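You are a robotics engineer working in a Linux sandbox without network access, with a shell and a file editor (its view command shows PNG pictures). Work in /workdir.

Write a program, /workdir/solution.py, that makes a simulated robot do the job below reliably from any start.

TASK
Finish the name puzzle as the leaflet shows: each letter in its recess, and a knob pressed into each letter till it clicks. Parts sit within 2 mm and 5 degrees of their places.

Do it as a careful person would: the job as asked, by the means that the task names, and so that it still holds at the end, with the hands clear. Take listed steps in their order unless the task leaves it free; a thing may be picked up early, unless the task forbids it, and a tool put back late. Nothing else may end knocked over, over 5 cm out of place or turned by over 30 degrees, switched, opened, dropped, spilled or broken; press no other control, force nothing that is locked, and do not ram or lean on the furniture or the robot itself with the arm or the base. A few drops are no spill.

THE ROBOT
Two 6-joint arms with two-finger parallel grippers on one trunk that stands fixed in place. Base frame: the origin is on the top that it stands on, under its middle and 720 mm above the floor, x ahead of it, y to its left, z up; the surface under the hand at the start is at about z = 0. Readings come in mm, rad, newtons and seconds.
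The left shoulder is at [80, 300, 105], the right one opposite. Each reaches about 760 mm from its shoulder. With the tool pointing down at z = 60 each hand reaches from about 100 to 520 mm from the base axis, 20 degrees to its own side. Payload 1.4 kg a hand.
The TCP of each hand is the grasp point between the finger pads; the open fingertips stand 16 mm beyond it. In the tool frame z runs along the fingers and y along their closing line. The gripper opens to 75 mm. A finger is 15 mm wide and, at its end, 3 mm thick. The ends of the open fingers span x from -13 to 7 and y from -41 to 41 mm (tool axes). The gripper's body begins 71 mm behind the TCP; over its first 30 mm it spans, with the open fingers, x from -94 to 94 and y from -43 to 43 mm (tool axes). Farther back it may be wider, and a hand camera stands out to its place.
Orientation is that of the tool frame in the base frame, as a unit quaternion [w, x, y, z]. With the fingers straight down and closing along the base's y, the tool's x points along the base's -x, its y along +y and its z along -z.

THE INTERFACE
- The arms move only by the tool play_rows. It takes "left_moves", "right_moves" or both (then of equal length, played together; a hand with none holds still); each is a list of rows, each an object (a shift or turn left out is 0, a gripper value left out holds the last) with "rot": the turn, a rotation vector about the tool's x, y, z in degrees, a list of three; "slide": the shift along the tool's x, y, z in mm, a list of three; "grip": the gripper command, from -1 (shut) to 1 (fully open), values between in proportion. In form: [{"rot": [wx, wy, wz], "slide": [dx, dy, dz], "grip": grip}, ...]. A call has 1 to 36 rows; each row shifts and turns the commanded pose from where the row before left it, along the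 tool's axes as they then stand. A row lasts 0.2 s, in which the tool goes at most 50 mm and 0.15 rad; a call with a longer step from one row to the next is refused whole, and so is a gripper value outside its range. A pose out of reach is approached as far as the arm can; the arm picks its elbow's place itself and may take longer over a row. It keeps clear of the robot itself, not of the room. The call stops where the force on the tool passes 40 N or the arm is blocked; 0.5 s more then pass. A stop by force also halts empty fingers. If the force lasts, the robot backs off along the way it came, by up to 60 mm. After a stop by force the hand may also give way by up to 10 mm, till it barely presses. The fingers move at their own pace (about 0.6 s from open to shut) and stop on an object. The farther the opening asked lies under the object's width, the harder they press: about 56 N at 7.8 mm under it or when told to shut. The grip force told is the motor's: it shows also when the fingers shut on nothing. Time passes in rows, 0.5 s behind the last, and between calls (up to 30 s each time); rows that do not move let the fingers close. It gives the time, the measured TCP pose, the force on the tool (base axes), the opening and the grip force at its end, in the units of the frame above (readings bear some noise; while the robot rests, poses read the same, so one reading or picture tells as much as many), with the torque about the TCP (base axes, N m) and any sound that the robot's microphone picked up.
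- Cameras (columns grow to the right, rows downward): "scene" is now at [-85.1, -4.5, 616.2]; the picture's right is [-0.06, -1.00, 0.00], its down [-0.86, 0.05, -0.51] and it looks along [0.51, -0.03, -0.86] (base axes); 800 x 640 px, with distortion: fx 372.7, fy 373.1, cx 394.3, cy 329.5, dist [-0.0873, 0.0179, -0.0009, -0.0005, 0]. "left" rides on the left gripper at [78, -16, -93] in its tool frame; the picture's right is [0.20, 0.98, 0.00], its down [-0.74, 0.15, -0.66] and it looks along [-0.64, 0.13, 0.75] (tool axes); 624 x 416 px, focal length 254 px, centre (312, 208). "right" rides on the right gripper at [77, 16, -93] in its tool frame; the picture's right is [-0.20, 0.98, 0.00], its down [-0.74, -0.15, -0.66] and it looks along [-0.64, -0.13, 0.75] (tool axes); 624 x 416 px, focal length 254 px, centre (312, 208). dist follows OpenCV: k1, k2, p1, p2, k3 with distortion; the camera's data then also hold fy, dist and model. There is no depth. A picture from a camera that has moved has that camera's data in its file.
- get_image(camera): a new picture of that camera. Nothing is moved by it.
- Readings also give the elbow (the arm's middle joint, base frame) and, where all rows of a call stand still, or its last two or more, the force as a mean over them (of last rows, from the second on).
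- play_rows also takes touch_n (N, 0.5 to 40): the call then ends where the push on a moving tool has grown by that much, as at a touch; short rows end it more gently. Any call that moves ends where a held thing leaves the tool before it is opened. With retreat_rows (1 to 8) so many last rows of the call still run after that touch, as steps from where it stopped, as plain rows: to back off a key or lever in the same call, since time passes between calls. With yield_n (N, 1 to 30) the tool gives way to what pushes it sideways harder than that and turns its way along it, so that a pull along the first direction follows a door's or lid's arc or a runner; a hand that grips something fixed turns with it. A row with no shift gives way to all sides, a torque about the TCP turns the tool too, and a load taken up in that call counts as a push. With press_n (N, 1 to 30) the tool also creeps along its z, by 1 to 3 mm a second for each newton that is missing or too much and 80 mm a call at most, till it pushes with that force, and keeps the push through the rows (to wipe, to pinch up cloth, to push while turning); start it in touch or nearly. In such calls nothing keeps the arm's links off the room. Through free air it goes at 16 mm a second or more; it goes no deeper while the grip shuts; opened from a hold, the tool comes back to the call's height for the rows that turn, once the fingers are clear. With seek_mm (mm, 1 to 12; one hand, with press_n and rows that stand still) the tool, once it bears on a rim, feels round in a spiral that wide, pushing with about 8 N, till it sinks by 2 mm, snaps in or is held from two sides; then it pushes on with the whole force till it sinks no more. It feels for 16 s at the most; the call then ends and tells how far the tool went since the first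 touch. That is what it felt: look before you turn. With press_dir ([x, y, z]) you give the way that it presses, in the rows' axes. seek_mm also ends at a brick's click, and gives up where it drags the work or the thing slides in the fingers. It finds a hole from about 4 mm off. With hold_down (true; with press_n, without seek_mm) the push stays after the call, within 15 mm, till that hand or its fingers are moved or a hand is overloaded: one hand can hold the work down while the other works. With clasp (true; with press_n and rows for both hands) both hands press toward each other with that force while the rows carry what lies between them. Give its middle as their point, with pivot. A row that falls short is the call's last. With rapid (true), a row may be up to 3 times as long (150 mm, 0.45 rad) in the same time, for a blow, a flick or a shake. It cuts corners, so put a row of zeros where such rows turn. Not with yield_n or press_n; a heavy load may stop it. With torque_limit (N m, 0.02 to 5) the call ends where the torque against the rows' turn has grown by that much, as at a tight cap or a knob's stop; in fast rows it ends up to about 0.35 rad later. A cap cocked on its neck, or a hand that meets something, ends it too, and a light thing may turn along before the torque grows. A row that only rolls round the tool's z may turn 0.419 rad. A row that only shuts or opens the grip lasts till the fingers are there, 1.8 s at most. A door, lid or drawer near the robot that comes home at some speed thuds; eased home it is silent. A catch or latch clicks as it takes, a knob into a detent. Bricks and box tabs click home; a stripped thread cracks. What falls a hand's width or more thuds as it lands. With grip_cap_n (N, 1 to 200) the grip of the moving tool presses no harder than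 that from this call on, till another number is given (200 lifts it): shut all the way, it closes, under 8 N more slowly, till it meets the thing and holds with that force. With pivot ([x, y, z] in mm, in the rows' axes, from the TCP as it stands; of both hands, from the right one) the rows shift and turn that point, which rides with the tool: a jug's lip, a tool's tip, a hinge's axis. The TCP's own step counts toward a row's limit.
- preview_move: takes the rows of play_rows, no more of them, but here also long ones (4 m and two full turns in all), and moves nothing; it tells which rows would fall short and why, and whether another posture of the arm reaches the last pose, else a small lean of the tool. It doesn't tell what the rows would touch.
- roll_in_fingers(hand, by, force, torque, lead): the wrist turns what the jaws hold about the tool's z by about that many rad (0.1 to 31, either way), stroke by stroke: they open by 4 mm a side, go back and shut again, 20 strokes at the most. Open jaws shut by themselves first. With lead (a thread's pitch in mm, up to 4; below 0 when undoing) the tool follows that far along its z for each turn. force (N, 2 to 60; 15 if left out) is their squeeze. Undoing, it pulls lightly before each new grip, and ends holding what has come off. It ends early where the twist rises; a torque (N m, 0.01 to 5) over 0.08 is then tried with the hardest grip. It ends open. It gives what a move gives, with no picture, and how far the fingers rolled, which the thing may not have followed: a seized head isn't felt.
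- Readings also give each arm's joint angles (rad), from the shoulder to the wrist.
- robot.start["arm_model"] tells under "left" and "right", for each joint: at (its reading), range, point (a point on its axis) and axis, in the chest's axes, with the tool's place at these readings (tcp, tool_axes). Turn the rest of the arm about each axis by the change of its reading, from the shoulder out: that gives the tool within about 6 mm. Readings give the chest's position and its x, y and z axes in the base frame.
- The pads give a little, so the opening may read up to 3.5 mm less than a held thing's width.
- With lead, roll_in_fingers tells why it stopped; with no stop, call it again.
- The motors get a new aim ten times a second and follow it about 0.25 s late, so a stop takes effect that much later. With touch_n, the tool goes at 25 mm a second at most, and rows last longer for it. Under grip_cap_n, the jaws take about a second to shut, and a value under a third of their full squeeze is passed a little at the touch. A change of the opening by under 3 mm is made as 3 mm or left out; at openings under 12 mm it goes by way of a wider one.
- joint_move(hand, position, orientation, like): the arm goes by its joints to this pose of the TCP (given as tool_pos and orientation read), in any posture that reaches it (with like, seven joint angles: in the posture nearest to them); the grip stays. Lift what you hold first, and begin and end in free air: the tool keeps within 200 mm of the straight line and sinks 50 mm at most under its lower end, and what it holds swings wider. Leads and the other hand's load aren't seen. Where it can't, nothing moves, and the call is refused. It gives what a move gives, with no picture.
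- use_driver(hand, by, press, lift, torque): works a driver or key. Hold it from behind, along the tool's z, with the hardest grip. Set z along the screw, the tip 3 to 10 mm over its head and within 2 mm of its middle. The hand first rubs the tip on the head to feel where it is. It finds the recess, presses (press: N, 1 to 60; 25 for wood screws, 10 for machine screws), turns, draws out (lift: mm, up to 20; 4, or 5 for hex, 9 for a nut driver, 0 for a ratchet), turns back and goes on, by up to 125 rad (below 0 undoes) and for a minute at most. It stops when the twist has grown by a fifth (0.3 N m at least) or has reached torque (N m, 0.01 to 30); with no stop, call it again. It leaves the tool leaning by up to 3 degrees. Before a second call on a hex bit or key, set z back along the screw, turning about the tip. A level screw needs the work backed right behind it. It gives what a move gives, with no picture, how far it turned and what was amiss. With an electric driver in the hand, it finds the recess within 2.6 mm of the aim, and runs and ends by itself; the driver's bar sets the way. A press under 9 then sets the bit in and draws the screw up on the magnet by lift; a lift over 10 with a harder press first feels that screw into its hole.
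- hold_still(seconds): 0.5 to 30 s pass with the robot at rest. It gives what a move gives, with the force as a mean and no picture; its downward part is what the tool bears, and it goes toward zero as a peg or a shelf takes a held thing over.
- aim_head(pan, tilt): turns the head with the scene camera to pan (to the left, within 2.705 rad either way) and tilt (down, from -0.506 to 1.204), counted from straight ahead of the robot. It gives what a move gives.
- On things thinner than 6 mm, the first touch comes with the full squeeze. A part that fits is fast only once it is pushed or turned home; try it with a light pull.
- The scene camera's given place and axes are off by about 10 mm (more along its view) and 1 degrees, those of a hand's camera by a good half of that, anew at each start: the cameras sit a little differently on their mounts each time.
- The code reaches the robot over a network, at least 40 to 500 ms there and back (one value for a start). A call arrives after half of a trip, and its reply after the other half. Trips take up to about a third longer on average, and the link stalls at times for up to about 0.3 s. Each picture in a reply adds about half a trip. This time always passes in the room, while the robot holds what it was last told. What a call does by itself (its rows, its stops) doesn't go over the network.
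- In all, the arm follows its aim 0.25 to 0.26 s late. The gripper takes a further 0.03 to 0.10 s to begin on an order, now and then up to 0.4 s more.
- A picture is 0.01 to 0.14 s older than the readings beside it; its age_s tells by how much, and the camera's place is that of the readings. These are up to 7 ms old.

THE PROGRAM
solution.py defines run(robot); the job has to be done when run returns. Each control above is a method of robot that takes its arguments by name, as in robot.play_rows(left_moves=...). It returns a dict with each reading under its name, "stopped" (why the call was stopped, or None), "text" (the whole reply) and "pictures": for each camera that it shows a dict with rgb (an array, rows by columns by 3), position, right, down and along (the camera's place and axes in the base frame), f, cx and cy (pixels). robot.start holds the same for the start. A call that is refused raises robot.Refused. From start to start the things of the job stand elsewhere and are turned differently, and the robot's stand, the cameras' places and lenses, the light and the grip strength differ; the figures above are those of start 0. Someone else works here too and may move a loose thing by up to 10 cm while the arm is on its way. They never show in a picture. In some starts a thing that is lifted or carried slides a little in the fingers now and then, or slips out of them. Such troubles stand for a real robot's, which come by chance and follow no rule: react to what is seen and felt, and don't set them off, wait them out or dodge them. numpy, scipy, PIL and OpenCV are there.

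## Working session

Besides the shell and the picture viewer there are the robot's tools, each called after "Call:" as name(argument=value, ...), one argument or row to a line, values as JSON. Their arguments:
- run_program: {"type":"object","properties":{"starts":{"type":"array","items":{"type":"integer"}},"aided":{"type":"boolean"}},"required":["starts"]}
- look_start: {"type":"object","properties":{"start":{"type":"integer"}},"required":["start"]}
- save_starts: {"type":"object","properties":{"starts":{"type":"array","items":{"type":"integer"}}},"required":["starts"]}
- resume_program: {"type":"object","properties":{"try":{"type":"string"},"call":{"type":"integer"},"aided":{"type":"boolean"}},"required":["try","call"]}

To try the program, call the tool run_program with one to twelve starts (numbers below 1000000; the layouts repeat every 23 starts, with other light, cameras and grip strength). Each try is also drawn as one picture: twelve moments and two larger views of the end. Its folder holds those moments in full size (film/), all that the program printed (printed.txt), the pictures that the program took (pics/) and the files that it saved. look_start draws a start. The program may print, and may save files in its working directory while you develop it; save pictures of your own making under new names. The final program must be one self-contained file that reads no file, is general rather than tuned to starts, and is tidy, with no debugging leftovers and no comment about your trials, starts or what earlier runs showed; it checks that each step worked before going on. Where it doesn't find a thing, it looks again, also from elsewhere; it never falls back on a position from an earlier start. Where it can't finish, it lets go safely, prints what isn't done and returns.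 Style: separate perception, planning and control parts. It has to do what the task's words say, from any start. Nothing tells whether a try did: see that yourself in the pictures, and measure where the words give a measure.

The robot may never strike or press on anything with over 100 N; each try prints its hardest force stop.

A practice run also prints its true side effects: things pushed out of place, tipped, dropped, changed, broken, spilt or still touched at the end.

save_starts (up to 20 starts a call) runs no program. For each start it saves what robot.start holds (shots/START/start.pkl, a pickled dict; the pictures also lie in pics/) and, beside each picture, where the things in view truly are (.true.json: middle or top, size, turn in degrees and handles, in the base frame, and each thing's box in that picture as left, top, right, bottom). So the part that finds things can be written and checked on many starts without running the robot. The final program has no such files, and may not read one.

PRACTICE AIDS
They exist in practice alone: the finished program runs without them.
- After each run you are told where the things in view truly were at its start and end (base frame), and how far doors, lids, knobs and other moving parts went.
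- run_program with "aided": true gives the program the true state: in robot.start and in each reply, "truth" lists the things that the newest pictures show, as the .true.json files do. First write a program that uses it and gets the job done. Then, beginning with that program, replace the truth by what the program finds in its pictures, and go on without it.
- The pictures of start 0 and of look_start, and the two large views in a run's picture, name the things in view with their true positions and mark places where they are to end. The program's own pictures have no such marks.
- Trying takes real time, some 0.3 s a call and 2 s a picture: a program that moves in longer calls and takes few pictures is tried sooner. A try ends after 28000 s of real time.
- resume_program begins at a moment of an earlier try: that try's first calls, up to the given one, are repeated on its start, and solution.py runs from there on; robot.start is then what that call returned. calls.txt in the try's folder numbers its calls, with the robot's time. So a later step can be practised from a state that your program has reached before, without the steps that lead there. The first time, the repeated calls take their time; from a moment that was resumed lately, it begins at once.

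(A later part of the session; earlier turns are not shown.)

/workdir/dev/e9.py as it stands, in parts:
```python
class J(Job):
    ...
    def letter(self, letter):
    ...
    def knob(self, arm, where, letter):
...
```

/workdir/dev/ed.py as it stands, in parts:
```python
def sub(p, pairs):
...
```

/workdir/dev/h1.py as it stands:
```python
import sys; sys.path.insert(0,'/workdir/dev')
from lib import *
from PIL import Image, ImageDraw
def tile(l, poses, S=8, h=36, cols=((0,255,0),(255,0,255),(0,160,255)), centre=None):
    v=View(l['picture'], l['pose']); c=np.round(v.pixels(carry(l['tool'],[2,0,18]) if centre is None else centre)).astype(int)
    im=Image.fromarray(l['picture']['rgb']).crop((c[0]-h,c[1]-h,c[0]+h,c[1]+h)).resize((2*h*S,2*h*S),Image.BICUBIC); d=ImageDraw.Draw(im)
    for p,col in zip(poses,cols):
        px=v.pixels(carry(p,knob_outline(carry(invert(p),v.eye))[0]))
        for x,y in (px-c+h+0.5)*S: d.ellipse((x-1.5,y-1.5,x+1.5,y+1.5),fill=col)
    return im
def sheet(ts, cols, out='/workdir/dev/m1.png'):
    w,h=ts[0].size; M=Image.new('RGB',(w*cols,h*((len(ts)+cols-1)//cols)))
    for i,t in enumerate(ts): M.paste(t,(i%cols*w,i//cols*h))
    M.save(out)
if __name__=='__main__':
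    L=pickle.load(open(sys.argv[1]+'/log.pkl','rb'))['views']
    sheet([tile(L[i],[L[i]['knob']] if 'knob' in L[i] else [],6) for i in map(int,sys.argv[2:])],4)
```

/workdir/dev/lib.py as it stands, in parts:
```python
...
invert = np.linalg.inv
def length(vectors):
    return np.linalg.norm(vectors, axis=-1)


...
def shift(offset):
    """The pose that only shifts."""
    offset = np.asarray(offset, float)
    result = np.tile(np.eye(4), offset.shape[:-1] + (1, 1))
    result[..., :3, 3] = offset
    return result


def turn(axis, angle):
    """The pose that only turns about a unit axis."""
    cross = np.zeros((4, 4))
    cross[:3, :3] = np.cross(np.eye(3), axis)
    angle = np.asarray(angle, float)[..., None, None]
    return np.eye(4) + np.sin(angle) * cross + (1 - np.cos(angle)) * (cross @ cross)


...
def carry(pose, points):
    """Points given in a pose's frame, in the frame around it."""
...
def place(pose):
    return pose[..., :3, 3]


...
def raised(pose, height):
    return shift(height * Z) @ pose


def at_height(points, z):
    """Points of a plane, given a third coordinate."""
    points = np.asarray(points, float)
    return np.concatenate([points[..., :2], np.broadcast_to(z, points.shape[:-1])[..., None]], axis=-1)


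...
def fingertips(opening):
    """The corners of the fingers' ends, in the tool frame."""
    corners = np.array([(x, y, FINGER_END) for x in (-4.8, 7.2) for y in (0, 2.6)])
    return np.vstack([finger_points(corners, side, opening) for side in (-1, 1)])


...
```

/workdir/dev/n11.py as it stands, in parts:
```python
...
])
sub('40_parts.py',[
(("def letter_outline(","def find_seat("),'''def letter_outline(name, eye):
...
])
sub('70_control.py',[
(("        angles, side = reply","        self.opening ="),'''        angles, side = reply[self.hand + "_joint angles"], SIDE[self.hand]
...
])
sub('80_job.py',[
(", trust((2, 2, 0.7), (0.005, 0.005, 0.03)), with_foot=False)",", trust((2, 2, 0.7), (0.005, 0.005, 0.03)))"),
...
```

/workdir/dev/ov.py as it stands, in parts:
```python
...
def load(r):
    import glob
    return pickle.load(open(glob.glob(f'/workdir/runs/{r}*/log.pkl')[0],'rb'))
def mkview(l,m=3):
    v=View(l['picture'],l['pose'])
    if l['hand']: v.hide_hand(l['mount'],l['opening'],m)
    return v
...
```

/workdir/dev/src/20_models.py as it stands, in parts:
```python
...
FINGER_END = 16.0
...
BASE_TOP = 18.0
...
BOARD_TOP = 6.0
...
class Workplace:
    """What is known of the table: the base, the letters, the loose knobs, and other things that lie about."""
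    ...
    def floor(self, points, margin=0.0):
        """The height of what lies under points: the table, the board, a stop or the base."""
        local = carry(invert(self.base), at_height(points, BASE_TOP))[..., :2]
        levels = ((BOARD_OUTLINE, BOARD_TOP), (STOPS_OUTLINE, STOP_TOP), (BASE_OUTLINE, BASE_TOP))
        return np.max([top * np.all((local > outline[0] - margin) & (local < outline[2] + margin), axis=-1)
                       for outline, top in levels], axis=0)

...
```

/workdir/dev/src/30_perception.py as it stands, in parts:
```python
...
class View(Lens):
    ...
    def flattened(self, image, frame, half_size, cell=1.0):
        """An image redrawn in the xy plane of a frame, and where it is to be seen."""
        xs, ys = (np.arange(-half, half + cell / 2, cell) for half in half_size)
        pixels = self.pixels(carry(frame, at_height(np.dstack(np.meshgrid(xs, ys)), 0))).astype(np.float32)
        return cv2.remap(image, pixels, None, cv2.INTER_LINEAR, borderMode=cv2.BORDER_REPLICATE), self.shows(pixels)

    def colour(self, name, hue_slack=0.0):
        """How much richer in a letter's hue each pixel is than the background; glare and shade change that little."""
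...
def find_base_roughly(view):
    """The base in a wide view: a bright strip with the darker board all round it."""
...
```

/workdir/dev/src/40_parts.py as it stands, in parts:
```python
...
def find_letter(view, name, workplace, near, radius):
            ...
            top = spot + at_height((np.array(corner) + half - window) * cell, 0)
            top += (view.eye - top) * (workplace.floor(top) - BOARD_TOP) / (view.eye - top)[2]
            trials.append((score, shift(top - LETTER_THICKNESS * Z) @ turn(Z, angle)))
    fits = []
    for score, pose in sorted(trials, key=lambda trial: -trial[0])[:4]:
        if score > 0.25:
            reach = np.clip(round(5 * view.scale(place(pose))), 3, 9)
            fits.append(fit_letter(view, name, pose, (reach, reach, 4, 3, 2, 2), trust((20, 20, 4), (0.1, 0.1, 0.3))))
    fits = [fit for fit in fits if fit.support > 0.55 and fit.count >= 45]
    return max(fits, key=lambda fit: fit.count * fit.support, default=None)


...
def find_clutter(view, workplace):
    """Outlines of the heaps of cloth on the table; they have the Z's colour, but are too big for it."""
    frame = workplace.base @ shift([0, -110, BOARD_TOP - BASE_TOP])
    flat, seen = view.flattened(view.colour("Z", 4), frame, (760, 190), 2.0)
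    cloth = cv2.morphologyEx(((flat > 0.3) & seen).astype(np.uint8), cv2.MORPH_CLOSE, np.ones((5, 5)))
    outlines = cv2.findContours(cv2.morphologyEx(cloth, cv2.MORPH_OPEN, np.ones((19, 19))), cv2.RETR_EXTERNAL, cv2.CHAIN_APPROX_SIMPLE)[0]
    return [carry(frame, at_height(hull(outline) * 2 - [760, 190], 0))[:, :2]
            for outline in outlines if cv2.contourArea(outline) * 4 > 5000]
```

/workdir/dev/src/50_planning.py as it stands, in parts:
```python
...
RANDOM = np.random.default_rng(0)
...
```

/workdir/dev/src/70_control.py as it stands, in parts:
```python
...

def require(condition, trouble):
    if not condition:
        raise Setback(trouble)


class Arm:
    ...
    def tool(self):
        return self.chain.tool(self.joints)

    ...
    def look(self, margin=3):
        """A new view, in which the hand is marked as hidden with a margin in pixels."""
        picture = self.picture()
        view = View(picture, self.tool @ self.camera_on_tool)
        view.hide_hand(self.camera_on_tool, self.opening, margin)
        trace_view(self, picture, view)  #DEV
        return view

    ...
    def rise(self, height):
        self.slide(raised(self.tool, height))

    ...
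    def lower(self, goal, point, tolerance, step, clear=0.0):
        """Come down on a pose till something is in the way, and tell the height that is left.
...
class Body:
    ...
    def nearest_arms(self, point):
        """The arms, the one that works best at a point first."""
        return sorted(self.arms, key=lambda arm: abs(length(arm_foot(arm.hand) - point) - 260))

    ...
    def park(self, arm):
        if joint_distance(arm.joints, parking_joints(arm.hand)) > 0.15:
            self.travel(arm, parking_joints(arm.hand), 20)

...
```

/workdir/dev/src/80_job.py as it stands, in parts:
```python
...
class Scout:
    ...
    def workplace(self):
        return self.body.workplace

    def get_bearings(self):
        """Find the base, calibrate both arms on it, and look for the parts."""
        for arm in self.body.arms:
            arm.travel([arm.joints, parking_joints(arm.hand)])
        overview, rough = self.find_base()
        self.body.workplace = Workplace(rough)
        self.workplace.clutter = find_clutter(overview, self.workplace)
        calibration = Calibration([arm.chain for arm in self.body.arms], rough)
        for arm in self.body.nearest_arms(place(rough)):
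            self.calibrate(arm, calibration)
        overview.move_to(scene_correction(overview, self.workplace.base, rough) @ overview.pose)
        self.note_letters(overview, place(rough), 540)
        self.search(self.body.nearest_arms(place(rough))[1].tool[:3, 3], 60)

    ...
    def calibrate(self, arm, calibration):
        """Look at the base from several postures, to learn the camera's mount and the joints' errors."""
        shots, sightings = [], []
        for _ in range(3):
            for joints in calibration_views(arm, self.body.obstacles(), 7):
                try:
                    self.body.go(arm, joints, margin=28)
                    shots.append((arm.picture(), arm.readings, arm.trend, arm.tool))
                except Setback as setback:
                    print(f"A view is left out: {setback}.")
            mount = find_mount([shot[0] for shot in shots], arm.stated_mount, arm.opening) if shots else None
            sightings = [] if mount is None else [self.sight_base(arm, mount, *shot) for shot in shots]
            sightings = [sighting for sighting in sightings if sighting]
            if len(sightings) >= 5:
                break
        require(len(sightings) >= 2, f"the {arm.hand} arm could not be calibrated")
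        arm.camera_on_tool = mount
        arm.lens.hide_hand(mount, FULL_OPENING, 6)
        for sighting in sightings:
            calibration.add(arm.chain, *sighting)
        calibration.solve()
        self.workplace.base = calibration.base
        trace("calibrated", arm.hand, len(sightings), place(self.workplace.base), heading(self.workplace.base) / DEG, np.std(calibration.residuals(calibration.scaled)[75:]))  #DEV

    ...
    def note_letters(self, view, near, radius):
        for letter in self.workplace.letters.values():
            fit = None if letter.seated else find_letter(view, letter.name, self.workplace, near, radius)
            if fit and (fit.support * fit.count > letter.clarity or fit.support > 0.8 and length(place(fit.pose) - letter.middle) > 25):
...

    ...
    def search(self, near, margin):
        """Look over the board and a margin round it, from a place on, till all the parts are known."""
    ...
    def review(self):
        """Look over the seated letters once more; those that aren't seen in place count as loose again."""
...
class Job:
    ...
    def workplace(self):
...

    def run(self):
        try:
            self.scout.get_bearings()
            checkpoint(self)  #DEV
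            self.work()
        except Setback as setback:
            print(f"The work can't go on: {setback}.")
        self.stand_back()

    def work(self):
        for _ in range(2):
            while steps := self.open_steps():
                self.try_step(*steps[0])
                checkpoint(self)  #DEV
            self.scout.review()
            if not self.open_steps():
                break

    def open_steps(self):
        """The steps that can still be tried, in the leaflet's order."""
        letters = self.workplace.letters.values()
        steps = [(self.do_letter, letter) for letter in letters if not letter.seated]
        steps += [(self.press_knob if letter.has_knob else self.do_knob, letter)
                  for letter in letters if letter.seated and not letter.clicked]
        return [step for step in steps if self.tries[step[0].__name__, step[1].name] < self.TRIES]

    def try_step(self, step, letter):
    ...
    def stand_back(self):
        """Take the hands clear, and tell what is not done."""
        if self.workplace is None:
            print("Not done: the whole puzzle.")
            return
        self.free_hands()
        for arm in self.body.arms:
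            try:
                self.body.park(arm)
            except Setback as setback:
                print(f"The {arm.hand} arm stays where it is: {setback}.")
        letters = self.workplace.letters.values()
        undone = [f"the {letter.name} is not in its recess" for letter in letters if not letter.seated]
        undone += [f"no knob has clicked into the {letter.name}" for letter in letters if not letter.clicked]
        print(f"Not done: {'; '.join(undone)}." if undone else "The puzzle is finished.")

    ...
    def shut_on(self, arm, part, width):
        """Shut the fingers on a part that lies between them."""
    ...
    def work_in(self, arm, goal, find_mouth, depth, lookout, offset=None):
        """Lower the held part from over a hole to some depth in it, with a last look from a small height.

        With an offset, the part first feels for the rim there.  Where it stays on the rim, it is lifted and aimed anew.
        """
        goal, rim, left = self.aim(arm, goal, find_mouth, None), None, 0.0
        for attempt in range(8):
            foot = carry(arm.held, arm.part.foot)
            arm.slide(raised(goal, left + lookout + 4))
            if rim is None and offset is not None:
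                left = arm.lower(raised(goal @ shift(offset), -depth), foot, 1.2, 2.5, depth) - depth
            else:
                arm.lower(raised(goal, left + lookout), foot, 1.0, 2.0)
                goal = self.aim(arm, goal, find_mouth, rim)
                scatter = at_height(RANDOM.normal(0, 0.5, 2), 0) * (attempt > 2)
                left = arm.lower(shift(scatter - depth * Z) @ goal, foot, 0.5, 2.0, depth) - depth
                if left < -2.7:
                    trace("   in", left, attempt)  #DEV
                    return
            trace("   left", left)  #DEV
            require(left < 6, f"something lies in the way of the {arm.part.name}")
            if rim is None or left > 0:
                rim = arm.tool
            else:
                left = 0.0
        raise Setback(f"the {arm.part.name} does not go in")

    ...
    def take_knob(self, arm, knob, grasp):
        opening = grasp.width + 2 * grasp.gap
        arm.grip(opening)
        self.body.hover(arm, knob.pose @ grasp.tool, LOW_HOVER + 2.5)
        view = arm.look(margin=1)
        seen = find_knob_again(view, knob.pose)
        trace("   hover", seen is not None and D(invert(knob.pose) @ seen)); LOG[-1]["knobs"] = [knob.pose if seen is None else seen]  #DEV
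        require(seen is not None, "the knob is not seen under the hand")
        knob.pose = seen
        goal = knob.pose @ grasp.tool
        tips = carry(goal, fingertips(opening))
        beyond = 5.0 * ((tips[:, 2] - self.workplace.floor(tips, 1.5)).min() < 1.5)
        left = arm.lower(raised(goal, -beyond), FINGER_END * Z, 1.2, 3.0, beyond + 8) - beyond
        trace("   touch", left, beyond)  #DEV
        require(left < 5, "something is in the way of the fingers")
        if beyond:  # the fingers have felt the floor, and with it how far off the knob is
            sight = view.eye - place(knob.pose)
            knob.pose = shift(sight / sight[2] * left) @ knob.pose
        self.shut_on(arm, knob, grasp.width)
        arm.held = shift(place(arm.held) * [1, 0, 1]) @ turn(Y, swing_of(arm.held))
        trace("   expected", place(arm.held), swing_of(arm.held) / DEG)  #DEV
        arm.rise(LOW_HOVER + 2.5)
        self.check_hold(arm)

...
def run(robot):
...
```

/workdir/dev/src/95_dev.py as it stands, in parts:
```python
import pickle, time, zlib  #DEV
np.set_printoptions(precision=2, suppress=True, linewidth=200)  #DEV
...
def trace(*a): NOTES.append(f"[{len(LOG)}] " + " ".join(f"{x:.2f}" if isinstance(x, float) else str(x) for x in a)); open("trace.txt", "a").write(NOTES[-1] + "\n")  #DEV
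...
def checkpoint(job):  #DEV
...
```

View /workdir/dev/m1.png

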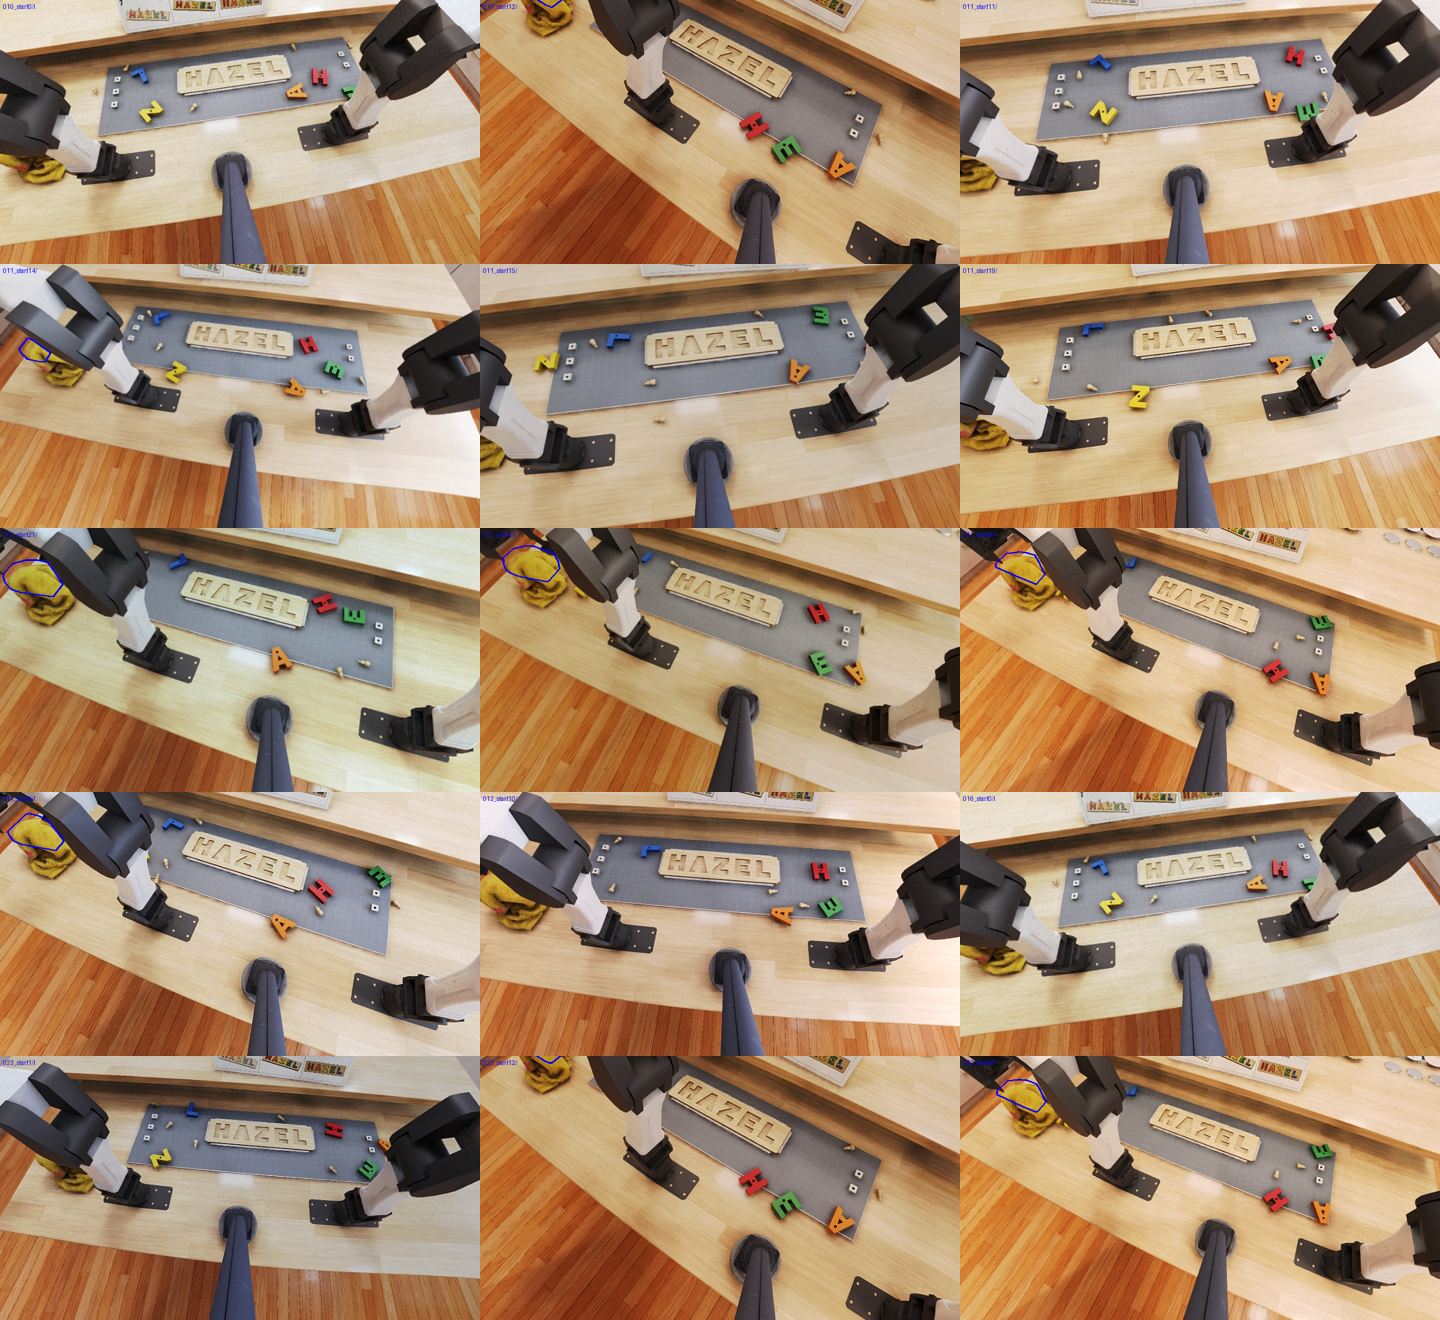

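```bash
cd /workdir/dev; cat > n14.py <<'E'
from ov import *
import glob
ts=[]
for f in sorted(glob.glob('/workdir/runs/01[0126]*/log.pkl')+glob.glob('/workdir/runs/023*/log.pkl'))[:14]:
    G=pickle.load(open(f,'rb')); l=[l for l in G['views'] if not l['hand']][-1]; v=mkview(l)
    W=Workplace(find_base_roughly(v))
    frame = W.base @ shift([-560, -110, BOARD_TOP - BASE_TOP])
    a,seen=v.flattened(v.rgb,frame,(240,240),2.0); b,_=v.flattened(v.colour('Z',4),frame,(240,240),2.0)
    hsv=cv2.cvtColor(a/255,cv2.COLOR_RGB2HSV)
    im=np.hstack([a*seen[...,None],np.dstack([b*255*seen]*3)])[::-1]
    ts.append(Image.fromarray(np.uint8(im)))
    m=(hsv[...,1]>0.7)&seen&(hsv[...,0]>35)&(hsv[...,0]<70)
    print(f[14:26],m.sum(),np.percentile(hsv[m],[10,50,90],axis=0).T.ravel() if m.any() else '')
sheet(ts,3)
E
python n14.py
```

```text
010_start0/l 1701 [36.02 41.68 46.71  0.73  0.78  0.86  0.25  0.63  0.77]
010_start12/ 6928 [36.24 40.36 45.44  0.74  0.82  0.86  0.6   0.7   0.77]
011_start11/ 888 [35.97 39.95 42.7   0.75  0.79  0.83  0.46  0.66  0.75]
011_start14/ 3138 [37.02 43.16 49.96  0.71  0.75  0.82  0.31  0.6   0.75]
011_start15/ 1083 [37.31 42.84 53.52  0.72  0.79  0.86  0.39  0.63  0.81]
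011_start19/ 1113 [35.98 38.85 41.76  0.75  0.81  0.85  0.5   0.66  0.73]
011_start21/ 5971 [38.61 46.59 54.19  0.72  0.76  0.81  0.28  0.63  0.72]
011_start3/l 8152 [37.89 45.06 49.45  0.73  0.8   0.84  0.55  0.71  0.76]
011_start6/l 6643 [37.15 42.45 46.15  0.75  0.81  0.85  0.65  0.78  0.83]
011_start9/l 5700 [37.24 43.95 50.41  0.72  0.75  0.81  0.4   0.71  0.79]
012_start10/ 3349 [36.03 40.48 45.2   0.73  0.78  0.81  0.45  0.68  0.8 ]
016_start0/l 1657 [36.08 41.84 46.82  0.73  0.78  0.86  0.25  0.64  0.77]
023_start1/l 1848 [36.14 40.27 43.97  0.72  0.76  0.84  0.2   0.51  0.63]
023_start12/ 6956 [36.2  40.51 45.38  0.74  0.82  0.85  0.59  0.7   0.77]
```

View /workdir/dev/m1.png

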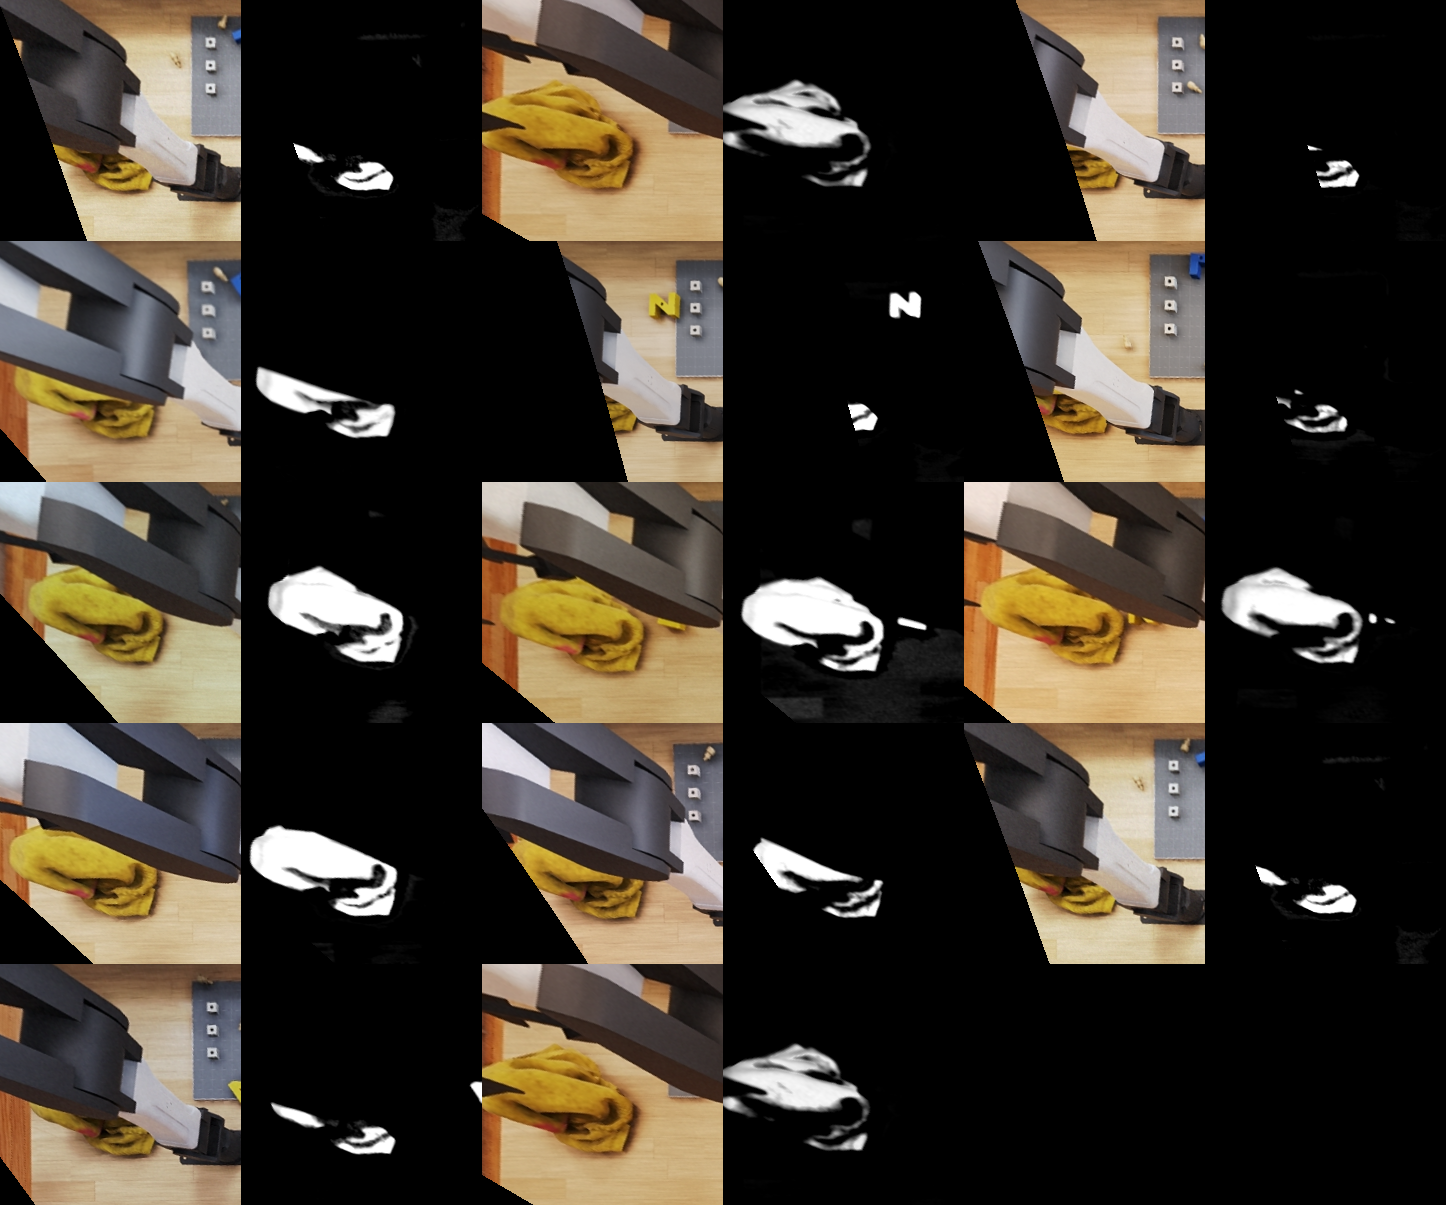

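```bash
cd /workdir/dev; cp -r src src_bak4; cat ed.py; cat > n15.py <<'E'
from ed import sub
sub('40_parts.py', [
 ('fit.support > 0.55 and fit.count >= 45', 'fit.support > 0.62 and fit.count >= 45'),
 ('view.colour("Z", 4), frame, (760, 190), 2.0)', 'view.colour("Z", 10), frame, (760, 190), 2.0)'),
])
sub('80_job.py', [
 ('        self.workplace.clutter = find_clutter(overview, self.workplace)\n', ''),
 ('        self.note_letters(overview, place(rough), 540)\n',
  '        self.note_letters(overview, place(rough), 540)\n'
  '        for arm in self.body.arms:\n'
  '            self.body.park(arm)\n'
  '            self.workplace.clutter += find_clutter(arm.look(), self.workplace)\n'
  '        trace("clutter", [(outline.min(0), outline.max(0)) for outline in self.workplace.clutter])  #DEV\n'),
 ('self.search(self.body.nearest_arms(place(rough))[1].tool[:3, 3], 60)', 'self.search(place(self.body.arms[0].tool), 60)'),
 (('    def run(self):', '    def open_steps(self):'),
  '''    def run(self):
        try:
            self.scout.get_bearings()
            checkpoint(self)  #DEV
            self.work()
            self.scout.review()
            self.work()
        except TROUBLES as trouble:
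            print(f"The work can't go on: {trouble}.")
            trace("TROUBLE", traceback.format_exc())  #DEV
        finally:
            self.stand_back()

    def work(self):
        while steps := self.open_steps():
            self.try_step(*steps[0])
            checkpoint(self)  #DEV

'''),
 ('''        except Setback as setback:
            print(f"Setback at the {letter.name}: {setback}.")
            trace("SETBACK", setback)  #DEV
''', '''        except TROUBLES as trouble:
            print(f"Setback at the {letter.name}: {trouble}.")
            trace("SETBACK", trouble if isinstance(trouble, Setback) else traceback.format_exc())  #DEV
'''),
 ('''                scatter = at_height(RANDOM.normal(0, 0.5, 2), 0) * (attempt > 2)
                left = arm.lower(shift(scatter - depth * Z) @ goal, foot, 0.5, 2.0, depth) - depth
''', '''                scatter = shift([*RANDOM.normal(0, 0.8, 2), 0]) @ turn(Z, RANDOM.normal(0, 0.012)) if attempt > 2 else np.eye(4)
                spot = shift(carry(goal, foot))
                left = arm.lower(raised(spot @ scatter @ invert(spot) @ goal, -depth), foot, 0.5, 2.0, depth) - depth
'''),
 (('        goal = knob.pose @ grasp.tool\n        tips', '        self.shut_on(arm, knob, grasp.width)'),
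  '''        tips = carry(knob.pose @ grasp.tool, fingertips(opening))
        beyond = 5.0 * ((tips[:, 2] - self.workplace.floor(tips, 1.5)).min() < 1.5)
        sight = view.eye - place(knob.pose)
        for again in (True, False):
            left = arm.lower(raised(knob.pose @ grasp.tool, -beyond), FINGER_END * Z, 1.2, 3.0, beyond + 8) - beyond
            trace("   touch", left, beyond)  #DEV
            require(left < 5, "something is in the way of the fingers")
            correction = sight / sight[2] * left * bool(beyond)  # a touch of the floor tells how far off the knob is
            knob.pose = shift(correction) @ knob.pose
            if length(correction[:2]) < 1.5 or not again:
                break
            arm.rise(6)
'''),
])
sub('70_control.py', [
 ('def require(condition, trouble):', 'TROUBLES = (Setback, ValueError, cv2.error)  # a fit or a plan may also break down on a poor view\n\n\ndef require(condition, trouble):'),
])
sub('95_dev.py', [('import pickle, time, zlib', 'import pickle, time, zlib, traceback')])
E
python n15.py && ./build.sh && sed -n '/def take_knob/,/def swing_knob/p' src/80_job.py; cat tr.sh
```

```text
def sub(p, pairs):
    p='/workdir/dev/src/'+p; s=open(p).read()
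    for a,b in pairs:
        if isinstance(a,tuple):
            i=s.index(a[0]); j=s.index(a[1],i) if a[1] else len(s); s=s[:i]+b+s[j:]
        else:
            assert s.count(a)==1,(p,a,s.count(a)); s=s.replace(a,b)
    open(p,'w').write(s)
2512 solution.py
    def take_knob(self, arm, knob, grasp):
        opening = grasp.width + 2 * grasp.gap
        arm.grip(opening)
        self.body.hover(arm, knob.pose @ grasp.tool, LOW_HOVER + 2.5)
        view = arm.look(margin=1)
        seen = find_knob_again(view, knob.pose)
        trace("   hover", seen is not None and D(invert(knob.pose) @ seen)); LOG[-1]["knobs"] = [knob.pose if seen is None else seen]  #DEV
        require(seen is not None, "the knob is not seen under the hand")
        knob.pose = seen
        tips = carry(knob.pose @ grasp.tool, fingertips(opening))
        beyond = 5.0 * ((tips[:, 2] - self.workplace.floor(tips, 1.5)).min() < 1.5)
        sight = view.eye - place(knob.pose)
        for again in (True, False):
            left = arm.lower(raised(knob.pose @ grasp.tool, -beyond), FINGER_END * Z, 1.2, 3.0, beyond + 8) - beyond
            trace("   touch", left, beyond)  #DEV
            require(left < 5, "something is in the way of the fingers")
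            correction = sight / sight[2] * left * bool(beyond)  # a touch of the floor tells how far off the knob is
            knob.pose = shift(correction) @ knob.pose
            if length(correction[:2]) < 1.5 or not again:
                break
            arm.rise(6)
        self.shut_on(arm, knob, grasp.width)
        arm.held = shift(place(arm.held) * [1, 0, 1]) @ turn(Y, swing_of(arm.held))
        trace("   expected", place(arm.held), swing_of(arm.held) / DEG)  #DEV
        arm.rise(LOW_HOVER + 2.5)
        self.check_hold(arm)

    def swing_knob(self, arm):
#!/bin/bash
# tr.sh rundir [from] [to] : short trace
awk -v a=${2:-0} -v b=${3:-9999} '/^\[[0-9]+\]/{k=substr($1,2)+0; if(k>=a&&k<=b)print}' /workdir/runs/$1/trace.txt | grep -v "      lower\|      guide\|      press\|   base \|checkpoint\|       held\|       seat\|       again" | sed 's/  */ /g' | cut -c1-150
```

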